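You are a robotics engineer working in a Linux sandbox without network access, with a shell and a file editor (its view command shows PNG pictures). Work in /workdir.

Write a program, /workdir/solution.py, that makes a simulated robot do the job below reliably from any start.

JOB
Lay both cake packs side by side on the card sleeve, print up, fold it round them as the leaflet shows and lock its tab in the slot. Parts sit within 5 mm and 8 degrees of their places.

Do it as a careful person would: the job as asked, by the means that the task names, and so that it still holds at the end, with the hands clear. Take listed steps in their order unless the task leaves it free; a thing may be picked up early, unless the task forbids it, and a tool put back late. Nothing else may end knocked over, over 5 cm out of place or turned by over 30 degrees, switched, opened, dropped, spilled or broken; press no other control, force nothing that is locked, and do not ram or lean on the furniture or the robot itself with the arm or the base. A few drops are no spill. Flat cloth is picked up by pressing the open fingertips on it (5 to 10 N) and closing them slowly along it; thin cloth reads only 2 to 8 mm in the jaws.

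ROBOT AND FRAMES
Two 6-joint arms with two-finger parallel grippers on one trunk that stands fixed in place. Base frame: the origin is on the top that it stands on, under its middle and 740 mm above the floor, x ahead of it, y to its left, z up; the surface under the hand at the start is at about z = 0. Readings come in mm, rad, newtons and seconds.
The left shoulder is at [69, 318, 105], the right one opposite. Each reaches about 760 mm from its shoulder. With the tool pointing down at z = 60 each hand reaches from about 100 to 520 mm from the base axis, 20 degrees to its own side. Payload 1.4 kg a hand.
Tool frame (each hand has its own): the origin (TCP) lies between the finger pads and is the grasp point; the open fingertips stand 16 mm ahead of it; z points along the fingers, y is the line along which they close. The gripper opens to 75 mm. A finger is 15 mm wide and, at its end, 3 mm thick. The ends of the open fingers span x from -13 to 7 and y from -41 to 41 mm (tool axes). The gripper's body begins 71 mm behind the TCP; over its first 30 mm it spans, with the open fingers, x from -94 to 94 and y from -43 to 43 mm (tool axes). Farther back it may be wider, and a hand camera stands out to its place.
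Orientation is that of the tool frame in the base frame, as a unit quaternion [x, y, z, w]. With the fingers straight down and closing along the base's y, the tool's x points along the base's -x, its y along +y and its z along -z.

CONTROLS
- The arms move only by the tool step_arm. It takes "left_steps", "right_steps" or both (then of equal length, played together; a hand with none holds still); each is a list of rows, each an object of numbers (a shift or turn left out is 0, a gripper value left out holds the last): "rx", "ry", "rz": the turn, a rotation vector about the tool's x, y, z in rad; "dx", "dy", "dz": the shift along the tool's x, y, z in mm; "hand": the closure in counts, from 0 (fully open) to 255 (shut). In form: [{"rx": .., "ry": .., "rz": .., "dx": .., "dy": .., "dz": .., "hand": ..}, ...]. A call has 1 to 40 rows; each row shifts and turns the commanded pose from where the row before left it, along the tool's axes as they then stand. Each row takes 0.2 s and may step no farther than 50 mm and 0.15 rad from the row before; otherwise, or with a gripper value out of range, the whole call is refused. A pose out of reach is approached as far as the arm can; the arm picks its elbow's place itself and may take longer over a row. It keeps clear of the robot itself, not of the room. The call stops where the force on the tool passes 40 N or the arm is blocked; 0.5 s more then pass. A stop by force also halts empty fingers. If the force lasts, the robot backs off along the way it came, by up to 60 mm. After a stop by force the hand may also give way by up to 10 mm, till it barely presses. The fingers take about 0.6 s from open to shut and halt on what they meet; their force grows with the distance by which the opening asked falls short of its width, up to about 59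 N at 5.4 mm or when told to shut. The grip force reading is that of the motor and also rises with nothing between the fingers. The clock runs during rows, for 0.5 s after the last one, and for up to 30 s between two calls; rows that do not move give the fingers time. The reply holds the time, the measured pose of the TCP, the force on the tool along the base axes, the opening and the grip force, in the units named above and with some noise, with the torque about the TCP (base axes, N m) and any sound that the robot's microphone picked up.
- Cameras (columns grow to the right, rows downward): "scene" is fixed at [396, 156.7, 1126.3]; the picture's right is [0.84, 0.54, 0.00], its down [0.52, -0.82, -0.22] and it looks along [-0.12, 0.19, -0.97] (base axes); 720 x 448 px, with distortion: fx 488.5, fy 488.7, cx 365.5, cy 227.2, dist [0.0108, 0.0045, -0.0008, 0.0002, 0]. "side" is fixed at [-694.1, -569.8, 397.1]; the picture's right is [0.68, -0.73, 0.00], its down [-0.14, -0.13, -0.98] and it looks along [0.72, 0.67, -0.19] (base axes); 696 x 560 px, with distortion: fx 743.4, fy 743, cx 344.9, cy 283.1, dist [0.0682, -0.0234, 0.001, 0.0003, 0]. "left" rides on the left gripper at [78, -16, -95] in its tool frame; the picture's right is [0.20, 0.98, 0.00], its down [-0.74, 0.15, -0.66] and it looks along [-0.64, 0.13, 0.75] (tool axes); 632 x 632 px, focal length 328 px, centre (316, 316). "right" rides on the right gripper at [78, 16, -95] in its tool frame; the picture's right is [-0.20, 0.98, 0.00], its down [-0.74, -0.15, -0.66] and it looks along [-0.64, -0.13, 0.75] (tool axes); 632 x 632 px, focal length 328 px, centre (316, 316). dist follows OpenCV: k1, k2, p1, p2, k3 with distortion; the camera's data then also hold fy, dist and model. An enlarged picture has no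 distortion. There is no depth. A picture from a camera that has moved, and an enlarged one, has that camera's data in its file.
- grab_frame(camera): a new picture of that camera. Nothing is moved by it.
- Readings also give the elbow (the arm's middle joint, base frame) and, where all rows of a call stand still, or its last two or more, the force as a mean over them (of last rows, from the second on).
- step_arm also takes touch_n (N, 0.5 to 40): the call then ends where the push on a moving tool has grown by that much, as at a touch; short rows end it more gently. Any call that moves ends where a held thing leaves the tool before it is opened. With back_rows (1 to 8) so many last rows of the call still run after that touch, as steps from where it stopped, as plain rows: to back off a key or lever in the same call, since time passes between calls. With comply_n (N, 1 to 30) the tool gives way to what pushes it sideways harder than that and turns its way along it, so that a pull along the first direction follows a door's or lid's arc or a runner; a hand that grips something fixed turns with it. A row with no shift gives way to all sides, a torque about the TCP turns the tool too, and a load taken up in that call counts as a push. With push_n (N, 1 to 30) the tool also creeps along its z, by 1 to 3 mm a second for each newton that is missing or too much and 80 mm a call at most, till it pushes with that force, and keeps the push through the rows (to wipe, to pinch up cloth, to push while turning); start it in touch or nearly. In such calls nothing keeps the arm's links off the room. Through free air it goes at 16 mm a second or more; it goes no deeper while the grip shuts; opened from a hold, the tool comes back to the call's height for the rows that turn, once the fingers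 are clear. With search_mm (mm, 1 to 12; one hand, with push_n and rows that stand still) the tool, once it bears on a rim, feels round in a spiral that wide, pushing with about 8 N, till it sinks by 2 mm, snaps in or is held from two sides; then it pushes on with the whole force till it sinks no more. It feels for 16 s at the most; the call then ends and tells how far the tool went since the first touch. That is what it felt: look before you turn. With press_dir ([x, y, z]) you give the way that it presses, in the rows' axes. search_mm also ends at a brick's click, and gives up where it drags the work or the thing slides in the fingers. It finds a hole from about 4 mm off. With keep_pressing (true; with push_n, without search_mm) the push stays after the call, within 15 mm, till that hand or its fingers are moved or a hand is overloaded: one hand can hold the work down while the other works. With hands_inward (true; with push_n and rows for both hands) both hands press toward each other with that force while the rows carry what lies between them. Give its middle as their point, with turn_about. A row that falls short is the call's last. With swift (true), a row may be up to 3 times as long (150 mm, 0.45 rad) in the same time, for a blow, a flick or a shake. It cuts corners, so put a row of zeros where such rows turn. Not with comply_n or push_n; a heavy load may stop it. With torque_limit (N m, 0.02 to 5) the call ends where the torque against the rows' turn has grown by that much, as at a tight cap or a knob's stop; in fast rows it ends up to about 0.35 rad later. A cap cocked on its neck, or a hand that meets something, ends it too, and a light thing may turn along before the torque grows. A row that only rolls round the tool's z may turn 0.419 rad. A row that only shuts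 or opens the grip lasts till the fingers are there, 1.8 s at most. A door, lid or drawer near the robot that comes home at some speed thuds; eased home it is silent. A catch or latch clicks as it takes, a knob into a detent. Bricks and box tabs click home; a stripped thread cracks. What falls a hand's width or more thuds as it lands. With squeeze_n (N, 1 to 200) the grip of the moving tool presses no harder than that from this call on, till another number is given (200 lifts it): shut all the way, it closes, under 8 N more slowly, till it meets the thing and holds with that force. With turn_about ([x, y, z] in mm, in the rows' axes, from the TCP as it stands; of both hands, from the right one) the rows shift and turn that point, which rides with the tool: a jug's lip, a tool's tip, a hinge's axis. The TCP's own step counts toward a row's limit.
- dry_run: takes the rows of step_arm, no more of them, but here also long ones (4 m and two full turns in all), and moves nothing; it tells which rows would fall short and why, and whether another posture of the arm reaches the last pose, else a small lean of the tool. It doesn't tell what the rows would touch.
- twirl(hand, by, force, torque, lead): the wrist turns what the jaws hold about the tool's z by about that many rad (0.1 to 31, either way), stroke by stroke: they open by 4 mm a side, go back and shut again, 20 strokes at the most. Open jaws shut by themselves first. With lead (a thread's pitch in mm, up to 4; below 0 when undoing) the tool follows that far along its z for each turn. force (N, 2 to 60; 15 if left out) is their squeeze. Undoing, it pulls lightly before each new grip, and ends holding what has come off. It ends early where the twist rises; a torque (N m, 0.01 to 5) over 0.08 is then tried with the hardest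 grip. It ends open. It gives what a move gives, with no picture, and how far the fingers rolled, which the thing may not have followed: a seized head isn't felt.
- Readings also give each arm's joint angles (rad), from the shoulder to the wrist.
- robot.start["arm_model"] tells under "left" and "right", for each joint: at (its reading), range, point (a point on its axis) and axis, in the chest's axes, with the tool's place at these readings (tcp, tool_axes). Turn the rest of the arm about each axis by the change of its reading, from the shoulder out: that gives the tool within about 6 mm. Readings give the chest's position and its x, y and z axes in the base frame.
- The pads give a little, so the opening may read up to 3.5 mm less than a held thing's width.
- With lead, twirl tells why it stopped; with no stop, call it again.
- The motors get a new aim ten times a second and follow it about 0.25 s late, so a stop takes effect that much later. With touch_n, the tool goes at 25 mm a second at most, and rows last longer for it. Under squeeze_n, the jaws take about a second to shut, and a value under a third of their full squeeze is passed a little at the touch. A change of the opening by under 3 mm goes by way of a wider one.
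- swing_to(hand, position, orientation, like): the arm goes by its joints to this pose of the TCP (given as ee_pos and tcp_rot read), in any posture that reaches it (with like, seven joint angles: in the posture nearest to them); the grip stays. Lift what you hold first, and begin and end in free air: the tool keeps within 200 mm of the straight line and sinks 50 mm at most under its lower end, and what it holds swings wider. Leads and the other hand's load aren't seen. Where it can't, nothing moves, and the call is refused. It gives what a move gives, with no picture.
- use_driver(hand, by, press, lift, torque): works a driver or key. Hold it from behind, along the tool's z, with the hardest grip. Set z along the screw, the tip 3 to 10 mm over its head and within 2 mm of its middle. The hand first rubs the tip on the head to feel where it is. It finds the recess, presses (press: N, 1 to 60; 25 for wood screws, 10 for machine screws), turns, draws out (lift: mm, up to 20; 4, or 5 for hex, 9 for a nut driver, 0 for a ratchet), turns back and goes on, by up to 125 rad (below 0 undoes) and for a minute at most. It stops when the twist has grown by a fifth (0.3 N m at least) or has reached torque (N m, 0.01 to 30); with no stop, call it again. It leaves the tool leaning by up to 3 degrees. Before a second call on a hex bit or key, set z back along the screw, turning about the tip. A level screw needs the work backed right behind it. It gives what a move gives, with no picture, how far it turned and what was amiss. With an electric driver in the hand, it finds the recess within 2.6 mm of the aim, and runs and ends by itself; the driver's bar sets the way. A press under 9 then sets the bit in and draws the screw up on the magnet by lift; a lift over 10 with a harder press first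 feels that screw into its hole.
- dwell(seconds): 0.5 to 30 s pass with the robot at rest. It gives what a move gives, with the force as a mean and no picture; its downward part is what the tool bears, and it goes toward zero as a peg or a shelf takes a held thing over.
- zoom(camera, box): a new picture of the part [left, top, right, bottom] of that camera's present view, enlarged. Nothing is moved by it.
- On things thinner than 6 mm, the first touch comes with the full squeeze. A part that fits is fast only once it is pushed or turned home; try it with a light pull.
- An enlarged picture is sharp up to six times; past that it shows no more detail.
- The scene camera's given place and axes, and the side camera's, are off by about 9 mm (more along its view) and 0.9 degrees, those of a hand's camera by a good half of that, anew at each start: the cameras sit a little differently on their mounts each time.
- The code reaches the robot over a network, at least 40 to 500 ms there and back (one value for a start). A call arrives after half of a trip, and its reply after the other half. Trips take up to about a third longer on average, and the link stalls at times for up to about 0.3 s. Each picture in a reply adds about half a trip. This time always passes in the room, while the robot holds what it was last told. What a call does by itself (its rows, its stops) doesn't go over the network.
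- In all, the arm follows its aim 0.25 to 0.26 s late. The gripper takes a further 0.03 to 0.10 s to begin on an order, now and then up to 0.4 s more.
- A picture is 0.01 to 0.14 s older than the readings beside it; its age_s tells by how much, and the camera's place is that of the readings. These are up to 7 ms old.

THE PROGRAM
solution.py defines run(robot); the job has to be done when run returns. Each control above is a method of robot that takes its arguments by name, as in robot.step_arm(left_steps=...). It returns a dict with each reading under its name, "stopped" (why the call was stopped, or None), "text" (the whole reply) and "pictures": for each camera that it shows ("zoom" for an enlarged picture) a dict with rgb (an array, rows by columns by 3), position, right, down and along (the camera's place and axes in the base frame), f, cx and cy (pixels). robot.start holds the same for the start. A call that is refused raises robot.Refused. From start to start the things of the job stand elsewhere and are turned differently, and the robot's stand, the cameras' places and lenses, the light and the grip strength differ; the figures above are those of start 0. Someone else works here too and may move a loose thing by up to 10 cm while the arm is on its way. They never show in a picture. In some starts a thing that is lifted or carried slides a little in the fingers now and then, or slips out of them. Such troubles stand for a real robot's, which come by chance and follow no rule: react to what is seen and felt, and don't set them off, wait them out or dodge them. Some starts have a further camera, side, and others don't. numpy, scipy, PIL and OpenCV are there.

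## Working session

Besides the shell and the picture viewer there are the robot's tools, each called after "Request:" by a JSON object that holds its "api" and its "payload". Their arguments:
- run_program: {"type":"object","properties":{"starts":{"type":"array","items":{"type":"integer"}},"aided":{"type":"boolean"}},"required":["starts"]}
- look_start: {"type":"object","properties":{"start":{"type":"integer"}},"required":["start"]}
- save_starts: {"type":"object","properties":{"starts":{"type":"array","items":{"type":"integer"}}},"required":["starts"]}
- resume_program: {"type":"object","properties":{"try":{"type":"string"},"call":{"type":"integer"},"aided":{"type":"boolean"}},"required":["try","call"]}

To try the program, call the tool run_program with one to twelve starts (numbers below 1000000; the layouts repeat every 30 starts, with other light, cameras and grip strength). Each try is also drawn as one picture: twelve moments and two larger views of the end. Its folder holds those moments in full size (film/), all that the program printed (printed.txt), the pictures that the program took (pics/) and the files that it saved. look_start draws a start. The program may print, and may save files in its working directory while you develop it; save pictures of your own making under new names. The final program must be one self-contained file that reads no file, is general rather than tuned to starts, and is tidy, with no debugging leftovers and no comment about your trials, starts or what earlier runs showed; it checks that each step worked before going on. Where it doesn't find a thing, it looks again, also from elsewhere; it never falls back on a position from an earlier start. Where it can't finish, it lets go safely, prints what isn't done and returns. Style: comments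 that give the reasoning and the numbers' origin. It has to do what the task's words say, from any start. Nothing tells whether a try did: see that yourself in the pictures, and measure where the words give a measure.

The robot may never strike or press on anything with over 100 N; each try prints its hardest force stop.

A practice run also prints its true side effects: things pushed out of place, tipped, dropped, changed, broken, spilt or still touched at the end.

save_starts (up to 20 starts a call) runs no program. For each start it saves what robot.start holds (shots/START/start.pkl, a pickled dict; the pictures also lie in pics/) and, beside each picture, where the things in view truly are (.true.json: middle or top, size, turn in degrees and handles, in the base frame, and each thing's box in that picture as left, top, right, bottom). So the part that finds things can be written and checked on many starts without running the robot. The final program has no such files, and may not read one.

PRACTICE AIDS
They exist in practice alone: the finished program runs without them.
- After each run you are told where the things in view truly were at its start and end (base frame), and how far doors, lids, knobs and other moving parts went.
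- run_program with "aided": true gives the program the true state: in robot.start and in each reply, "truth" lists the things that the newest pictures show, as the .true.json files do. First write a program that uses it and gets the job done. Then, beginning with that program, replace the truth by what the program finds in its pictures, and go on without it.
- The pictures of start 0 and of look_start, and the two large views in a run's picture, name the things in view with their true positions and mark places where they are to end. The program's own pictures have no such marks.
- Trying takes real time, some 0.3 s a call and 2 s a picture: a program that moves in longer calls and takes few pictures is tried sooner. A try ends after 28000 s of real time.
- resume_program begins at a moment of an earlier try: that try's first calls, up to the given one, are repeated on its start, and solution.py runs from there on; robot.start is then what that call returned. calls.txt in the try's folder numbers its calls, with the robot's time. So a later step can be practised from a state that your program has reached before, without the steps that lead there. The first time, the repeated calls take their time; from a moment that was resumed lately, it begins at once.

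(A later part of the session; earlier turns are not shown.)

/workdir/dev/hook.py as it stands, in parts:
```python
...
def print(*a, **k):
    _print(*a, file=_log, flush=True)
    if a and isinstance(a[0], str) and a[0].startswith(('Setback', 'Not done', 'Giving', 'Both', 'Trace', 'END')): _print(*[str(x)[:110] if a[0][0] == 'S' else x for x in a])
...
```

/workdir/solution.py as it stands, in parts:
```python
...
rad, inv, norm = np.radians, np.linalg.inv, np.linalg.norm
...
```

Request:
{"api": "run_program", "payload": {"starts": [260,270,271,272,273,274,275,276,277,278,279,280]}}

```text
start 260: the program ran to its end; ended at 392 s after 171 calls; force stops 0; side effects: none; picture: runs/090_start260/film.png
truly, at the start (base frame, mm): card sleeve middle [237.0, 248.0, 1.0], turned 174.0 degrees; cake pack middle [347.0, 428.0, 20.0], turned 173.0 degrees; cake pack middle [448.0, 574.0, 20.0], turned 142.0 degrees; twin pack leaflet middle [405.0, 79.0, 133.0], turned -133.0 degrees; card sleeve side wall middle [155.0, 256.0, 1.0], turned to -0.0 degrees (shut 90.0, open 0.0); card sleeve top panel middle [80.0, 264.0, 1.0], turned to -0.0 degrees (shut 90.0, open 0.0); card sleeve tab wall middle [7.0, 271.0, 8.0], turned to 20.0 degrees (shut 90.0, open 0.0)
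truly, at the end (base frame, mm): card sleeve middle [370.0, 441.0, 1.0], turned 119.0 degrees; cake pack middle [377.0, 426.0, 22.0], turned 29.0 degrees; cake pack middle [354.0, 470.0, 22.0], turned -151.0 degrees; card sleeve top panel middle [365.0, 450.0, 44.0], turned to 95.8 degrees (shut 90.0, open 0.0); card sleeve side wall middle [339.0, 495.0, 23.0], turned to 84.0 degrees (shut 90.0, open 0.0); card sleeve tab wall middle [392.0, 402.0, 23.0], turned to 85.1 degrees (shut 90.0, open 0.0); twin pack leaflet middle [405.0, 79.0, 133.0], turned -133.0 degrees
truly, parts that move: card sleeve side wall turns from 90 (shut) to 0 (open) degrees: -0 at the start, -0 to 91.3 on the way, 84 at the end; card sleeve top panel turns from 90 (shut) to 0 (open) degrees: -0 at the start, -0.3 to 95.8 on the way, 95.8 at the end; card sleeve tab wall turns from 90 (shut) to 0 (open) degrees: 20 at the start, 19.8 to 141.8 on the way, 85.1 at the end
Both packs are in the sleeve, and its tab is locked.

start 270: the program ran to its end; ended at 594 s after 255 calls; force stops 0; side effects: none; picture: runs/090_start270/film.png
truly, at the start (base frame, mm): card sleeve middle [189.0, 221.0, 1.0], turned 62.0 degrees; cake pack middle [286.0, 492.0, 20.0], turned 146.0 degrees; cake pack middle [434.0, 553.0, 20.0], turned -165.0 degrees; card sleeve tab wall middle [297.0, 425.0, 8.0], turned to 20.0 degrees (shut 90.0, open 0.0); card sleeve top panel middle [263.0, 360.0, 1.0], turned to -0.0 degrees (shut 90.0, open 0.0); twin pack leaflet middle [430.0, 24.0, 133.0], turned -122.0 degrees; card sleeve side wall middle [228.0, 294.0, 1.0], turned to -0.0 degrees (shut 90.0, open 0.0)
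truly, at the end (base frame, mm): card sleeve middle [385.0, 459.0, 1.0], turned 116.0 degrees; cake pack middle [391.0, 445.0, 22.0], turned -154.0 degrees; cake pack middle [369.0, 490.0, 22.0], turned -154.0 degrees; card sleeve tab wall middle [405.0, 420.0, 23.0], turned to 84.1 degrees (shut 90.0, open 0.0); card sleeve top panel middle [380.0, 470.0, 44.0], turned to 96.6 degrees (shut 90.0, open 0.0); card sleeve side wall middle [357.0, 516.0, 23.0], turned to 83.2 degrees (shut 90.0, open 0.0); twin pack leaflet middle [430.0, 24.0, 133.0], turned -122.0 degrees
truly, parts that move: card sleeve tab wall turns from 90 (shut) to 0 (open) degrees: 20 at the start, 19.9 to 141.7 on the way, 84.1 at the end; card sleeve top panel turns from 90 (shut) to 0 (open) degrees: -0 at the start, -0.1 to 96.6 on the way, 96.6 at the end; card sleeve side wall turns from 90 (shut) to 0 (open) degrees: -0 at the start, -0 to 95.7 on the way, 83.2 at the end
Setback: stopped in row 24 (left hand): the held thing left the tool; the commanded pose is now the measured one
Setback: stopped in row 22 (left hand): the held thing left the tool; the commanded pose is now the measured one
Both packs are in the sleeve, and its tab is locked.

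start 271: the program ran to its end; ended at 450 s after 227 calls; force stops 0; side effects: none; picture: runs/090_start271/film.png
truly, at the start (base frame, mm): card sleeve middle [219.0, 256.0, 1.0], turned -138.0 degrees; cake pack middle [213.0, 436.0, 20.0], turned -75.0 degrees; cake pack middle [415.0, 560.0, 20.0], turned 161.0 degrees; twin pack leaflet middle [342.0, 113.0, 133.0], turned -143.0 degrees; card sleeve side wall middle [158.0, 201.0, 1.0], turned to -0.0 degrees (shut 90.0, open 0.0)
truly, at the end (base frame, mm): card sleeve middle [441.0, 524.0, 1.0], turned 130.0 degrees; cake pack middle [451.0, 512.0, 22.0], turned -140.0 degrees; cake pack middle [418.0, 550.0, 22.0], turned -140.0 degrees; card sleeve top panel middle [433.0, 534.0, 44.0], turned to 96.9 degrees (shut 90.0, open 0.0); card sleeve side wall middle [400.0, 573.0, 23.0], turned to 83.0 degrees (shut 90.0, open 0.0); card sleeve tab wall middle [469.0, 491.0, 23.0], turned to 83.3 degrees (shut 90.0, open 0.0); twin pack leaflet middle [342.0, 113.0, 133.0], turned -143.0 degrees
truly, parts that move: card sleeve side wall turns from 90 (shut) to 0 (open) degrees: -0 at the start, -0 to 94.6 on the way, 83 at the end; card sleeve top panel turns from 90 (shut) to 0 (open) degrees: -0 at the start, -0.1 to 96.9 on the way, 96.9 at the end; card sleeve tab wall turns from 90 (shut) to 0 (open) degrees: 20 at the start, 19.5 to 143.1 on the way, 83.3 at the end
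Setback: the tab cannot be made out
Both packs are in the sleeve, and its tab is locked.

start 272: the program ran to its end; ended at 395 s after 196 calls; force stops 0; side effects: none; picture: runs/090_start272/film.png
truly, at the start (base frame, mm): card sleeve middle [250.0, 296.0, 1.0], turned -127.0 degrees; cake pack middle [483.0, 383.0, 20.0], turned -76.0 degrees; cake pack middle [332.0, 540.0, 20.0], turned 88.0 degrees; twin pack leaflet middle [453.0, 71.0, 133.0], turned -140.0 degrees; card sleeve side wall middle [201.0, 230.0, 1.0], turned to -0.0 degrees (shut 90.0, open 0.0); card sleeve tab wall middle [112.0, 111.0, 8.0], turned to 20.0 degrees (shut 90.0, open 0.0)
truly, at the end (base frame, mm): card sleeve middle [382.0, 427.0, 1.0], turned 119.0 degrees; cake pack middle [368.0, 456.0, 22.0], turned 29.0 degrees; cake pack middle [393.0, 412.0, 22.0], turned 29.0 degrees; twin pack leaflet middle [453.0, 71.0, 133.0], turned -140.0 degrees; card sleeve tab wall middle [404.0, 387.0, 23.0], turned to 87.0 degrees (shut 90.0, open 0.0); card sleeve top panel middle [378.0, 435.0, 44.0], turned to 92.9 degrees (shut 90.0, open 0.0); card sleeve side wall middle [352.0, 481.0, 23.0], turned to 87.0 degrees (shut 90.0, open 0.0)
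truly, parts that move: card sleeve side wall turns from 90 (shut) to 0 (open) degrees: -0 at the start, -0 to 95 on the way, 87 at the end; card sleeve tab wall turns from 90 (shut) to 0 (open) degrees: 20 at the start, 19.7 to 141 on the way, 87 at the end; card sleeve top panel turns from 90 (shut) to 0 (open) degrees: -0 at the start, -0 to 92.9 on the way, 92.9 at the end
Both packs are in the sleeve, and its tab is locked.

start 273: the program ran to its end; ended at 472 s after 250 calls; force stops 0; side effects: none; picture: runs/090_start273/film.png
truly, at the start (base frame, mm): card sleeve middle [201.0, 216.0, 1.0], turned 155.0 degrees; cake pack middle [332.0, 318.0, 20.0], turned 144.0 degrees; cake pack middle [359.0, 499.0, 20.0], turned 102.0 degrees; twin pack leaflet middle [411.0, 16.0, 133.0], turned -137.0 degrees; card sleeve tab wall middle [-10.0, 312.0, 8.0], turned to 20.0 degrees (shut 90.0, open 0.0); card sleeve top panel middle [57.0, 282.0, 1.0], turned to -0.0 degrees (shut 90.0, open 0.0); card sleeve side wall middle [126.0, 251.0, 1.0], turned to -0.0 degrees (shut 90.0, open 0.0)
truly, at the end (base frame, mm): card sleeve middle [412.0, 460.0, 1.0], turned 117.0 degrees; cake pack middle [423.0, 447.0, 22.0], turned -153.0 degrees; cake pack middle [396.0, 489.0, 22.0], turned 27.0 degrees; twin pack leaflet middle [411.0, 16.0, 133.0], turned -137.0 degrees
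truly, parts that move: card sleeve tab wall turns from 90 (shut) to 0 (open) degrees: 20 at the start, 19.6 to 141 on the way, 85.7 at the end; card sleeve top panel turns from 90 (shut) to 0 (open) degrees: -0 at the start, -0.3 to 94.2 on the way, 94.2 at the end; card sleeve side wall turns from 90 (shut) to 0 (open) degrees: -0 at the start, -0.1 to 95.7 on the way, 85.7 at the end
Both packs are in the sleeve, and its tab is locked.

start 274: the program ran to its end; ended at 475 s after 239 calls; force stops 0; side effects: none; picture: runs/090_start274/film.png
truly, at the start (base frame, mm): card sleeve middle [164.0, 120.0, 1.0], turned 137.0 degrees; cake pack middle [219.0, 402.0, 20.0], turned 127.0 degrees; cake pack middle [367.0, 496.0, 20.0], turned 102.0 degrees; twin pack leaflet middle [356.0, -5.0, 133.0], turned -129.0 degrees; card sleeve tab wall middle [-4.0, 278.0, 8.0], turned to 20.0 degrees (shut 90.0, open 0.0); card sleeve top panel middle [50.0, 228.0, 1.0], turned to -0.0 degrees (shut 90.0, open 0.0); card sleeve side wall middle [104.0, 176.0, 1.0], turned to -0.0 degrees (shut 90.0, open 0.0)
truly, at the end (base frame, mm): card sleeve middle [418.0, 471.0, 1.0], turned 116.0 degrees; cake pack middle [426.0, 455.0, 22.0], turned -154.0 degrees; cake pack middle [403.0, 499.0, 22.0], turned 26.0 degrees; card sleeve tab wall middle [438.0, 430.0, 23.0], turned to 86.4 degrees (shut 90.0, open 0.0); card sleeve top panel middle [414.0, 479.0, 44.0], turned to 93.1 degrees (shut 90.0, open 0.0); twin pack leaflet middle [356.0, -5.0, 133.0], turned -129.0 degrees; card sleeve side wall middle [390.0, 526.0, 23.0], turned to 86.9 degrees (shut 90.0, open 0.0)
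truly, parts that move: card sleeve tab wall turns from 90 (shut) to 0 (open) degrees: 20 at the start, 19.7 to 140.6 on the way, 86.4 at the end; card sleeve top panel turns from 90 (shut) to 0 (open) degrees: -0 at the start, -0.4 to 93.1 on the way, 93.1 at the end; card sleeve side wall turns from 90 (shut) to 0 (open) degrees: -0 at the start, -0 to 95.4 on the way, 86.9 at the end
Both packs are in the sleeve, and its tab is locked.

start 275: the program ran to its end; ended at 793 s after 340 calls; force stops 0; side effects: none; picture: runs/090_start275/film.png
truly, at the start (base frame, mm): card sleeve middle [158.0, -167.0, 1.0], turned -158.0 degrees; cake pack middle [213.0, -332.0, 20.0], turned 93.0 degrees; cake pack middle [-4.0, -537.0, 20.0], turned -65.0 degrees; card sleeve side wall middle [81.0, -197.0, 1.0], turned to -0.0 degrees (shut 90.0, open 0.0); card sleeve top panel middle [11.0, -225.0, 1.0], turned to -0.0 degrees (shut 90.0, open 0.0)
truly, at the end (base frame, mm): card sleeve middle [104.0, -640.0, 1.0], turned 16.0 degrees; cake pack middle [86.0, -648.0, 22.0], turned -74.0 degrees; cake pack middle [133.0, -631.0, 22.0], turned -74.0 degrees; card sleeve tab wall middle [59.0, -652.0, 23.0], turned to 87.9 degrees (shut 90.0, open 0.0); card sleeve top panel middle [111.0, -638.0, 44.0], turned to 91.2 degrees (shut 90.0, open 0.0); card sleeve side wall middle [163.0, -624.0, 23.0], turned to 88.7 degrees (shut 90.0, open 0.0); twin pack leaflet middle [-230.0, -227.0, 133.0], turned 107.0 degrees
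truly, parts that move: card sleeve side wall turns from 90 (shut) to 0 (open) degrees: -0 at the start, -0.1 to 95.7 on the way, 88.7 at the end; card sleeve top panel turns from 90 (shut) to 0 (open) degrees: -0 at the start, -0.3 to 91.2 on the way, 91.2 at the end; card sleeve tab wall turns from 90 (shut) to 0 (open) degrees: 20 at the start, 19.5 to 140.9 on the way, 87.9 at the end
Setback: right hand out of reach, approached as far as the arm can: row 14 (row 14: the arm would meet the robot's body; short by 13.0 mm and 0.035 rad)
Setback: right hand out of reach, approached as far as the arm can: row 17 (row 17: the arm would meet the robot's body; short by 18.0 mm and 0.052 rad)
Setback: right hand out of reach, approached as far as the arm can: row 18 (row 18: the arm would meet the robot's body; short by 12.0 mm and 0.017 rad)
Setback: stopped in row 10 (right hand): the held thing left the tool; the commanded pose is now the measured one
Both packs are in the sleeve, and its tab is locked.

start 276: the program ran to its end; ended at 529 s after 228 calls; force stops 0; side effects: none; picture: runs/090_start276/film.png
truly, at the start (base frame, mm): card sleeve middle [128.0, 173.0, 1.0], turned 151.0 degrees; cake pack middle [243.0, 302.0, 20.0], turned 51.0 degrees; cake pack middle [396.0, 431.0, 20.0], turned 111.0 degrees; twin pack leaflet middle [428.0, 34.0, 133.0], turned -130.0 degrees; card sleeve top panel middle [-10.0, 249.0, 1.0], turned to -0.0 degrees (shut 90.0, open 0.0); card sleeve tab wall middle [-75.0, 285.0, 8.0], turned to 20.0 degrees (shut 90.0, open 0.0); card sleeve side wall middle [55.0, 213.0, 1.0], turned to -0.0 degrees (shut 90.0, open 0.0)
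truly, at the end (base frame, mm): card sleeve middle [458.0, 490.0, 1.0], turned 126.0 degrees; cake pack middle [469.0, 474.0, 22.0], turned 36.0 degrees; cake pack middle [439.0, 514.0, 22.0], turned 36.0 degrees; card sleeve side wall middle [423.0, 540.0, 23.0], turned to 88.8 degrees (shut 90.0, open 0.0); card sleeve top panel middle [454.0, 497.0, 44.0], turned to 91.1 degrees (shut 90.0, open 0.0); card sleeve tab wall middle [485.0, 453.0, 23.0], turned to 88.9 degrees (shut 90.0, open 0.0); twin pack leaflet middle [428.0, 34.0, 133.0], turned -130.0 degrees
truly, parts that move: card sleeve top panel turns from 90 (shut) to 0 (open) degrees: -0 at the start, -0.1 to 91.1 on the way, 91.1 at the end; card sleeve tab wall turns from 90 (shut) to 0 (open) degrees: 20 at the start, 19.4 to 141.2 on the way, 88.9 at the end; card sleeve side wall turns from 90 (shut) to 0 (open) degrees: -0 at the start, -0 to 95.6 on the way, 88.8 at the end
Both packs are in the sleeve, and its tab is locked.

start 277: the program ran to its end; ended at 528 s after 249 calls; force stops 0; side effects: none; picture: runs/090_start277/film.png
truly, at the start (base frame, mm): card sleeve middle [228.0, 298.0, 1.0], turned -139.0 degrees; cake pack middle [355.0, 376.0, 20.0], turned -132.0 degrees; cake pack middle [304.0, 477.0, 20.0], turned 171.0 degrees; card sleeve side wall middle [166.0, 244.0, 1.0], turned to -0.0 degrees (shut 90.0, open 0.0); card sleeve top panel middle [109.0, 194.0, 1.0], turned to -0.0 degrees (shut 90.0, open 0.0); twin pack leaflet middle [455.0, 112.0, 133.0], turned -140.0 degrees; card sleeve tab wall middle [54.0, 146.0, 8.0], turned to 20.0 degrees (shut 90.0, open 0.0)
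truly, at the end (base frame, mm): card sleeve middle [439.0, 509.0, 1.0], turned 130.0 degrees; cake pack middle [418.0, 535.0, 22.0], turned -140.0 degrees; cake pack middle [450.0, 497.0, 22.0], turned -140.0 degrees; card sleeve tab wall middle [468.0, 475.0, 23.0], turned to 84.3 degrees (shut 90.0, open 0.0); card sleeve top panel middle [432.0, 518.0, 44.0], turned to 96.6 degrees (shut 90.0, open 0.0); twin pack leaflet middle [455.0, 112.0, 133.0], turned -140.0 degrees; card sleeve side wall middle [399.0, 557.0, 23.0], turned to 83.3 degrees (shut 90.0, open 0.0)
truly, parts that move: card sleeve side wall turns from 90 (shut) to 0 (open) degrees: -0 at the start, -0.1 to 95.3 on the way, 83.3 at the end; card sleeve top panel turns from 90 (shut) to 0 (open) degrees: -0 at the start, -0.2 to 96.6 on the way, 96.6 at the end; card sleeve tab wall turns from 90 (shut) to 0 (open) degrees: 20 at the start, 19.4 to 139.6 on the way, 84.3 at the end
Both packs are in the sleeve, and its tab is locked.

start 278: the program ran to its end; ended at 433 s after 210 calls; force stops 0; side effects: none; picture: runs/090_start278/film.png
truly, at the start (base frame, mm): card sleeve middle [200.0, 241.0, 1.0], turned -107.0 degrees; cake pack middle [395.0, 307.0, 20.0], turned 55.0 degrees; cake pack middle [434.0, 450.0, 20.0], turned 152.0 degrees; card sleeve tab wall middle [132.0, 20.0, 8.0], turned to 20.0 degrees (shut 90.0, open 0.0); twin pack leaflet middle [438.0, 64.0, 133.0], turned -147.0 degrees; card sleeve side wall middle [176.0, 162.0, 1.0], turned to -0.0 degrees (shut 90.0, open 0.0); card sleeve top panel middle [153.0, 90.0, 1.0], turned to -0.0 degrees (shut 90.0, open 0.0)
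truly, at the end (base frame, mm): card sleeve middle [430.0, 491.0, 1.0], turned 130.0 degrees; cake pack middle [442.0, 477.0, 22.0], turned 40.0 degrees; cake pack middle [408.0, 514.0, 22.0], turned -140.0 degrees; card sleeve side wall middle [390.0, 538.0, 23.0], turned to 86.6 degrees (shut 90.0, open 0.0); card sleeve top panel middle [424.0, 498.0, 44.0], turned to 93.3 degrees (shut 90.0, open 0.0); card sleeve tab wall middle [459.0, 456.0, 23.0], turned to 86.2 degrees (shut 90.0, open 0.0); twin pack leaflet middle [438.0, 64.0, 133.0], turned -147.0 degrees
truly, parts that move: card sleeve tab wall turns from 90 (shut) to 0 (open) degrees: 20 at the start, 19.5 to 142.7 on the way, 86.2 at the end; card sleeve side wall turns from 90 (shut) to 0 (open) degrees: -0 at the start, -0.1 to 95.5 on the way, 86.6 at the end; card sleeve top panel turns from 90 (shut) to 0 (open) degrees: -0 at the start, -0.3 to 93.3 on the way, 93.3 at the end
Setback: stopped in row 10 (left hand): the held thing left the tool; the commanded pose is now the measured one
Both packs are in the sleeve, and its tab is locked.

start 279: the program ran to its end; ended at 338 s after 169 calls; force stops 0; side effects: none; picture: runs/090_start279/film.png
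truly, at the start (base frame, mm): card sleeve middle [246.0, 214.0, 1.0], turned 110.0 degrees; cake pack middle [336.0, 496.0, 20.0], turned -83.0 degrees; cake pack middle [422.0, 401.0, 20.0], turned 33.0 degrees; card sleeve tab wall middle [167.0, 431.0, 8.0], turned to 20.0 degrees (shut 90.0, open 0.0); card sleeve top panel middle [192.0, 362.0, 1.0], turned to -0.0 degrees (shut 90.0, open 0.0); card sleeve side wall middle [218.0, 292.0, 1.0], turned to -0.0 degrees (shut 90.0, open 0.0); twin pack leaflet middle [456.0, 87.0, 133.0], turned -135.0 degrees
truly, at the end (base frame, mm): card sleeve middle [374.0, 417.0, 1.0], turned 116.0 degrees; cake pack middle [383.0, 400.0, 22.0], turned -154.0 degrees; cake pack middle [360.0, 444.0, 22.0], turned -154.0 degrees; card sleeve tab wall middle [395.0, 375.0, 23.0], turned to 87.4 degrees (shut 90.0, open 0.0); twin pack leaflet middle [456.0, 87.0, 133.0], turned -135.0 degrees; card sleeve top panel middle [371.0, 424.0, 44.0], turned to 91.2 degrees (shut 90.0, open 0.0); card sleeve side wall middle [347.0, 471.0, 23.0], turned to 88.7 degrees (shut 90.0, open 0.0)
truly, parts that move: card sleeve tab wall turns from 90 (shut) to 0 (open) degrees: 20 at the start, 19.9 to 140.9 on the way, 87.4 at the end; card sleeve top panel turns from 90 (shut) to 0 (open) degrees: -0 at the start, -0.1 to 91.2 on the way, 91.2 at the end; card sleeve side wall turns from 90 (shut) to 0 (open) degrees: -0 at the start, -0 to 95.7 on the way, 88.7 at the end
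Both packs are in the sleeve, and its tab is locked.

start 280: the program ran to its end; ended at 432 s after 222 calls; force stops 0; side effects: none; picture: runs/090_start280/film.png
truly, at the start (base frame, mm): card sleeve middle [264.0, 242.0, 1.0], turned -121.0 degrees; cake pack middle [182.0, 392.0, 20.0], turned 175.0 degrees; cake pack middle [377.0, 577.0, 20.0], turned 57.0 degrees; twin pack leaflet middle [372.0, 39.0, 133.0], turned -122.0 degrees; card sleeve tab wall middle [145.0, 44.0, 8.0], turned to 20.0 degrees (shut 90.0, open 0.0); card sleeve top panel middle [183.0, 107.0, 1.0], turned to -0.0 degrees (shut 90.0, open 0.0)
truly, at the end (base frame, mm): card sleeve middle [445.0, 524.0, 1.0], turned 133.0 degrees; cake pack middle [457.0, 508.0, 22.0], turned -137.0 degrees; cake pack middle [423.0, 546.0, 22.0], turned -137.0 degrees; twin pack leaflet middle [372.0, 39.0, 133.0], turned -122.0 degrees; card sleeve top panel middle [440.0, 530.0, 44.0], turned to 91.8 degrees (shut 90.0, open 0.0); card sleeve side wall middle [404.0, 569.0, 23.0], turned to 88.1 degrees (shut 90.0, open 0.0); card sleeve tab wall middle [476.0, 490.0, 23.0], turned to 88.7 degrees (shut 90.0, open 0.0)
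truly, parts that move: card sleeve tab wall turns from 90 (shut) to 0 (open) degrees: 20 at the start, 19.5 to 139.2 on the way, 88.7 at the end; card sleeve top panel turns from 90 (shut) to 0 (open) degrees: -0 at the start, -0.1 to 91.8 on the way, 91.8 at the end; card sleeve side wall turns from 90 (shut) to 0 (open) degrees: -0 at the start, -0.1 to 95.7 on the way, 88.1 at the end
Both packs are in the sleeve, and its tab is locked.
```

```bash
cd /workdir; cmp solution.py bak/final_090.py && cmp solution.py runs/090_start280/solution.py && echo "solution.py is the file that ran"; python3 - <<'E'
import numpy as np
# start: sleeve (x, y, yaw), two packs (x, y, yaw), folds; copied from the run's "truly, at the end"
D={260:((370,441,119),(377,426,29),(354,470,-151),(84,95.8,85.1)),
270:((385,459,116),(391,445,-154),(369,490,-154),(83.2,96.6,84.1)),
271:((441,524,130),(451,512,-140),(418,550,-140),(83,96.9,83.3)),
272:((382,427,119),(368,456,29),(393,412,29),(87,92.9,87)),
273:((412,460,117),(423,447,-153),(396,489,27),(85.7,94.2,85.7)),
274:((418,471,116),(426,455,-154),(403,499,26),(86.9,93.1,86.4)),
275:((104,-640,16),(86,-648,-74),(133,-631,-74),(88.7,91.2,87.9)),
276:((458,490,126),(469,474,36),(439,514,36),(88.8,91.1,88.9)),
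277:((439,509,130),(418,535,-140),(450,497,-140),(83.3,96.6,84.3)),
278:((430,491,130),(442,477,40),(408,514,-140),(86.6,93.3,86.2)),
279:((374,417,116),(383,400,-154),(360,444,-154),(88.7,91.2,87.4)),
280:((445,524,133),(457,508,-137),(423,546,-137),(88.1,91.8,88.7))}
for k,(s,a,b,f) in D.items():
    t=np.radians(s[2]);R=np.array([[np.cos(t),np.sin(t)],[-np.sin(t),np.cos(t)]])
    P=sorted([R@(np.array(p[:2])-s[:2]) for p in (a,b)],key=lambda p:-p[0])
    off=[np.linalg.norm(p-[x,0]) for p,x in zip(P,(32.5,-17.5))]
    ang=[abs((p[2]-s[2])%180-90) for p in (a,b)]
    print(k,'packs mm',np.round(off,1),'deg',ang,'worst wall',round(max(abs(np.array(f)-90)),1))
E
grep -n -i "debug\|open(\|pickle\|truth\|start [0-9]\|trial" solution.py; awk 'length>105' solution.py | wc -l
```

```text
solution.py is the file that ran
260 packs mm [0.6 1.5] deg [0, 0] worst wall 6.0
270 packs mm [2.5 2.4] deg [0, 0] worst wall 6.8
271 packs mm [2.4 1.9] deg [0, 0] worst wall 7.0
272 packs mm [1.8 2.5] deg [0, 0] worst wall 3.0
273 packs mm [1.2 4. ] deg [0, 0] worst wall 4.3
274 packs mm [1.4 0.4] deg [0, 0] worst wall 3.6
275 packs mm [2.2 3.4] deg [0, 0] worst wall 2.1
276 packs mm [2.3 2. ] deg [0, 0] worst wall 1.2
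277 packs mm [1.1 1.4] deg [0, 0] worst wall 6.7
278 packs mm [2.2 1. ] deg [0, 0] worst wall 3.8
279 packs mm [2.2 1.8] deg [0, 0] worst wall 2.6
280 packs mm [1.8 3.2] deg [0, 0] worst wall 1.9
114:        trial = x + rng.uniform(0.3, 0.9, (crowd, 1)) * (good - x + a - b)
115:        t = score(trial)
117:        x[better], s[better] = trial[better], t[better]
0
```

View /workdir/runs/090_start271/film.png

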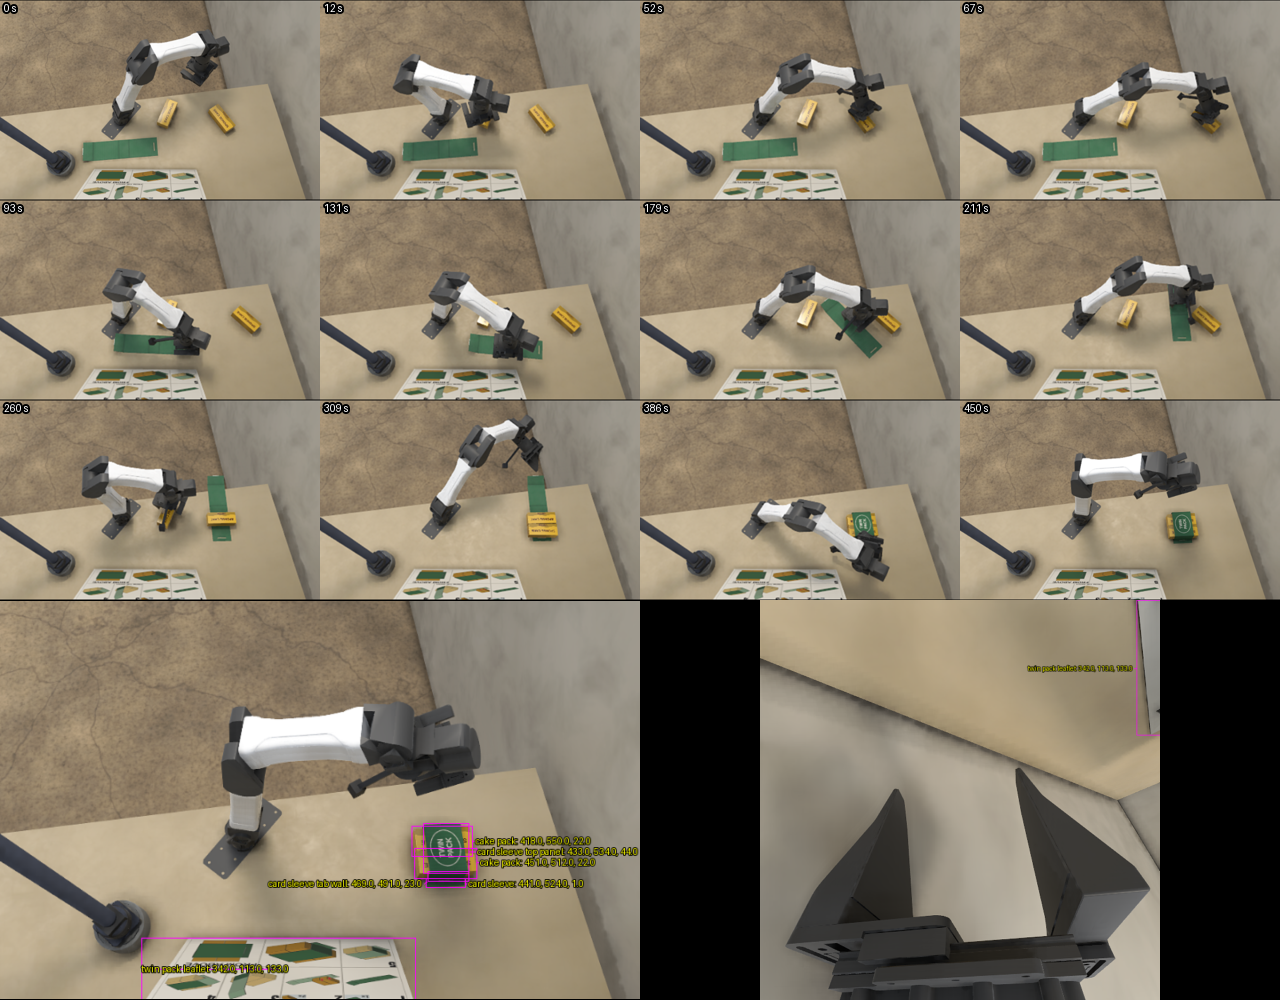

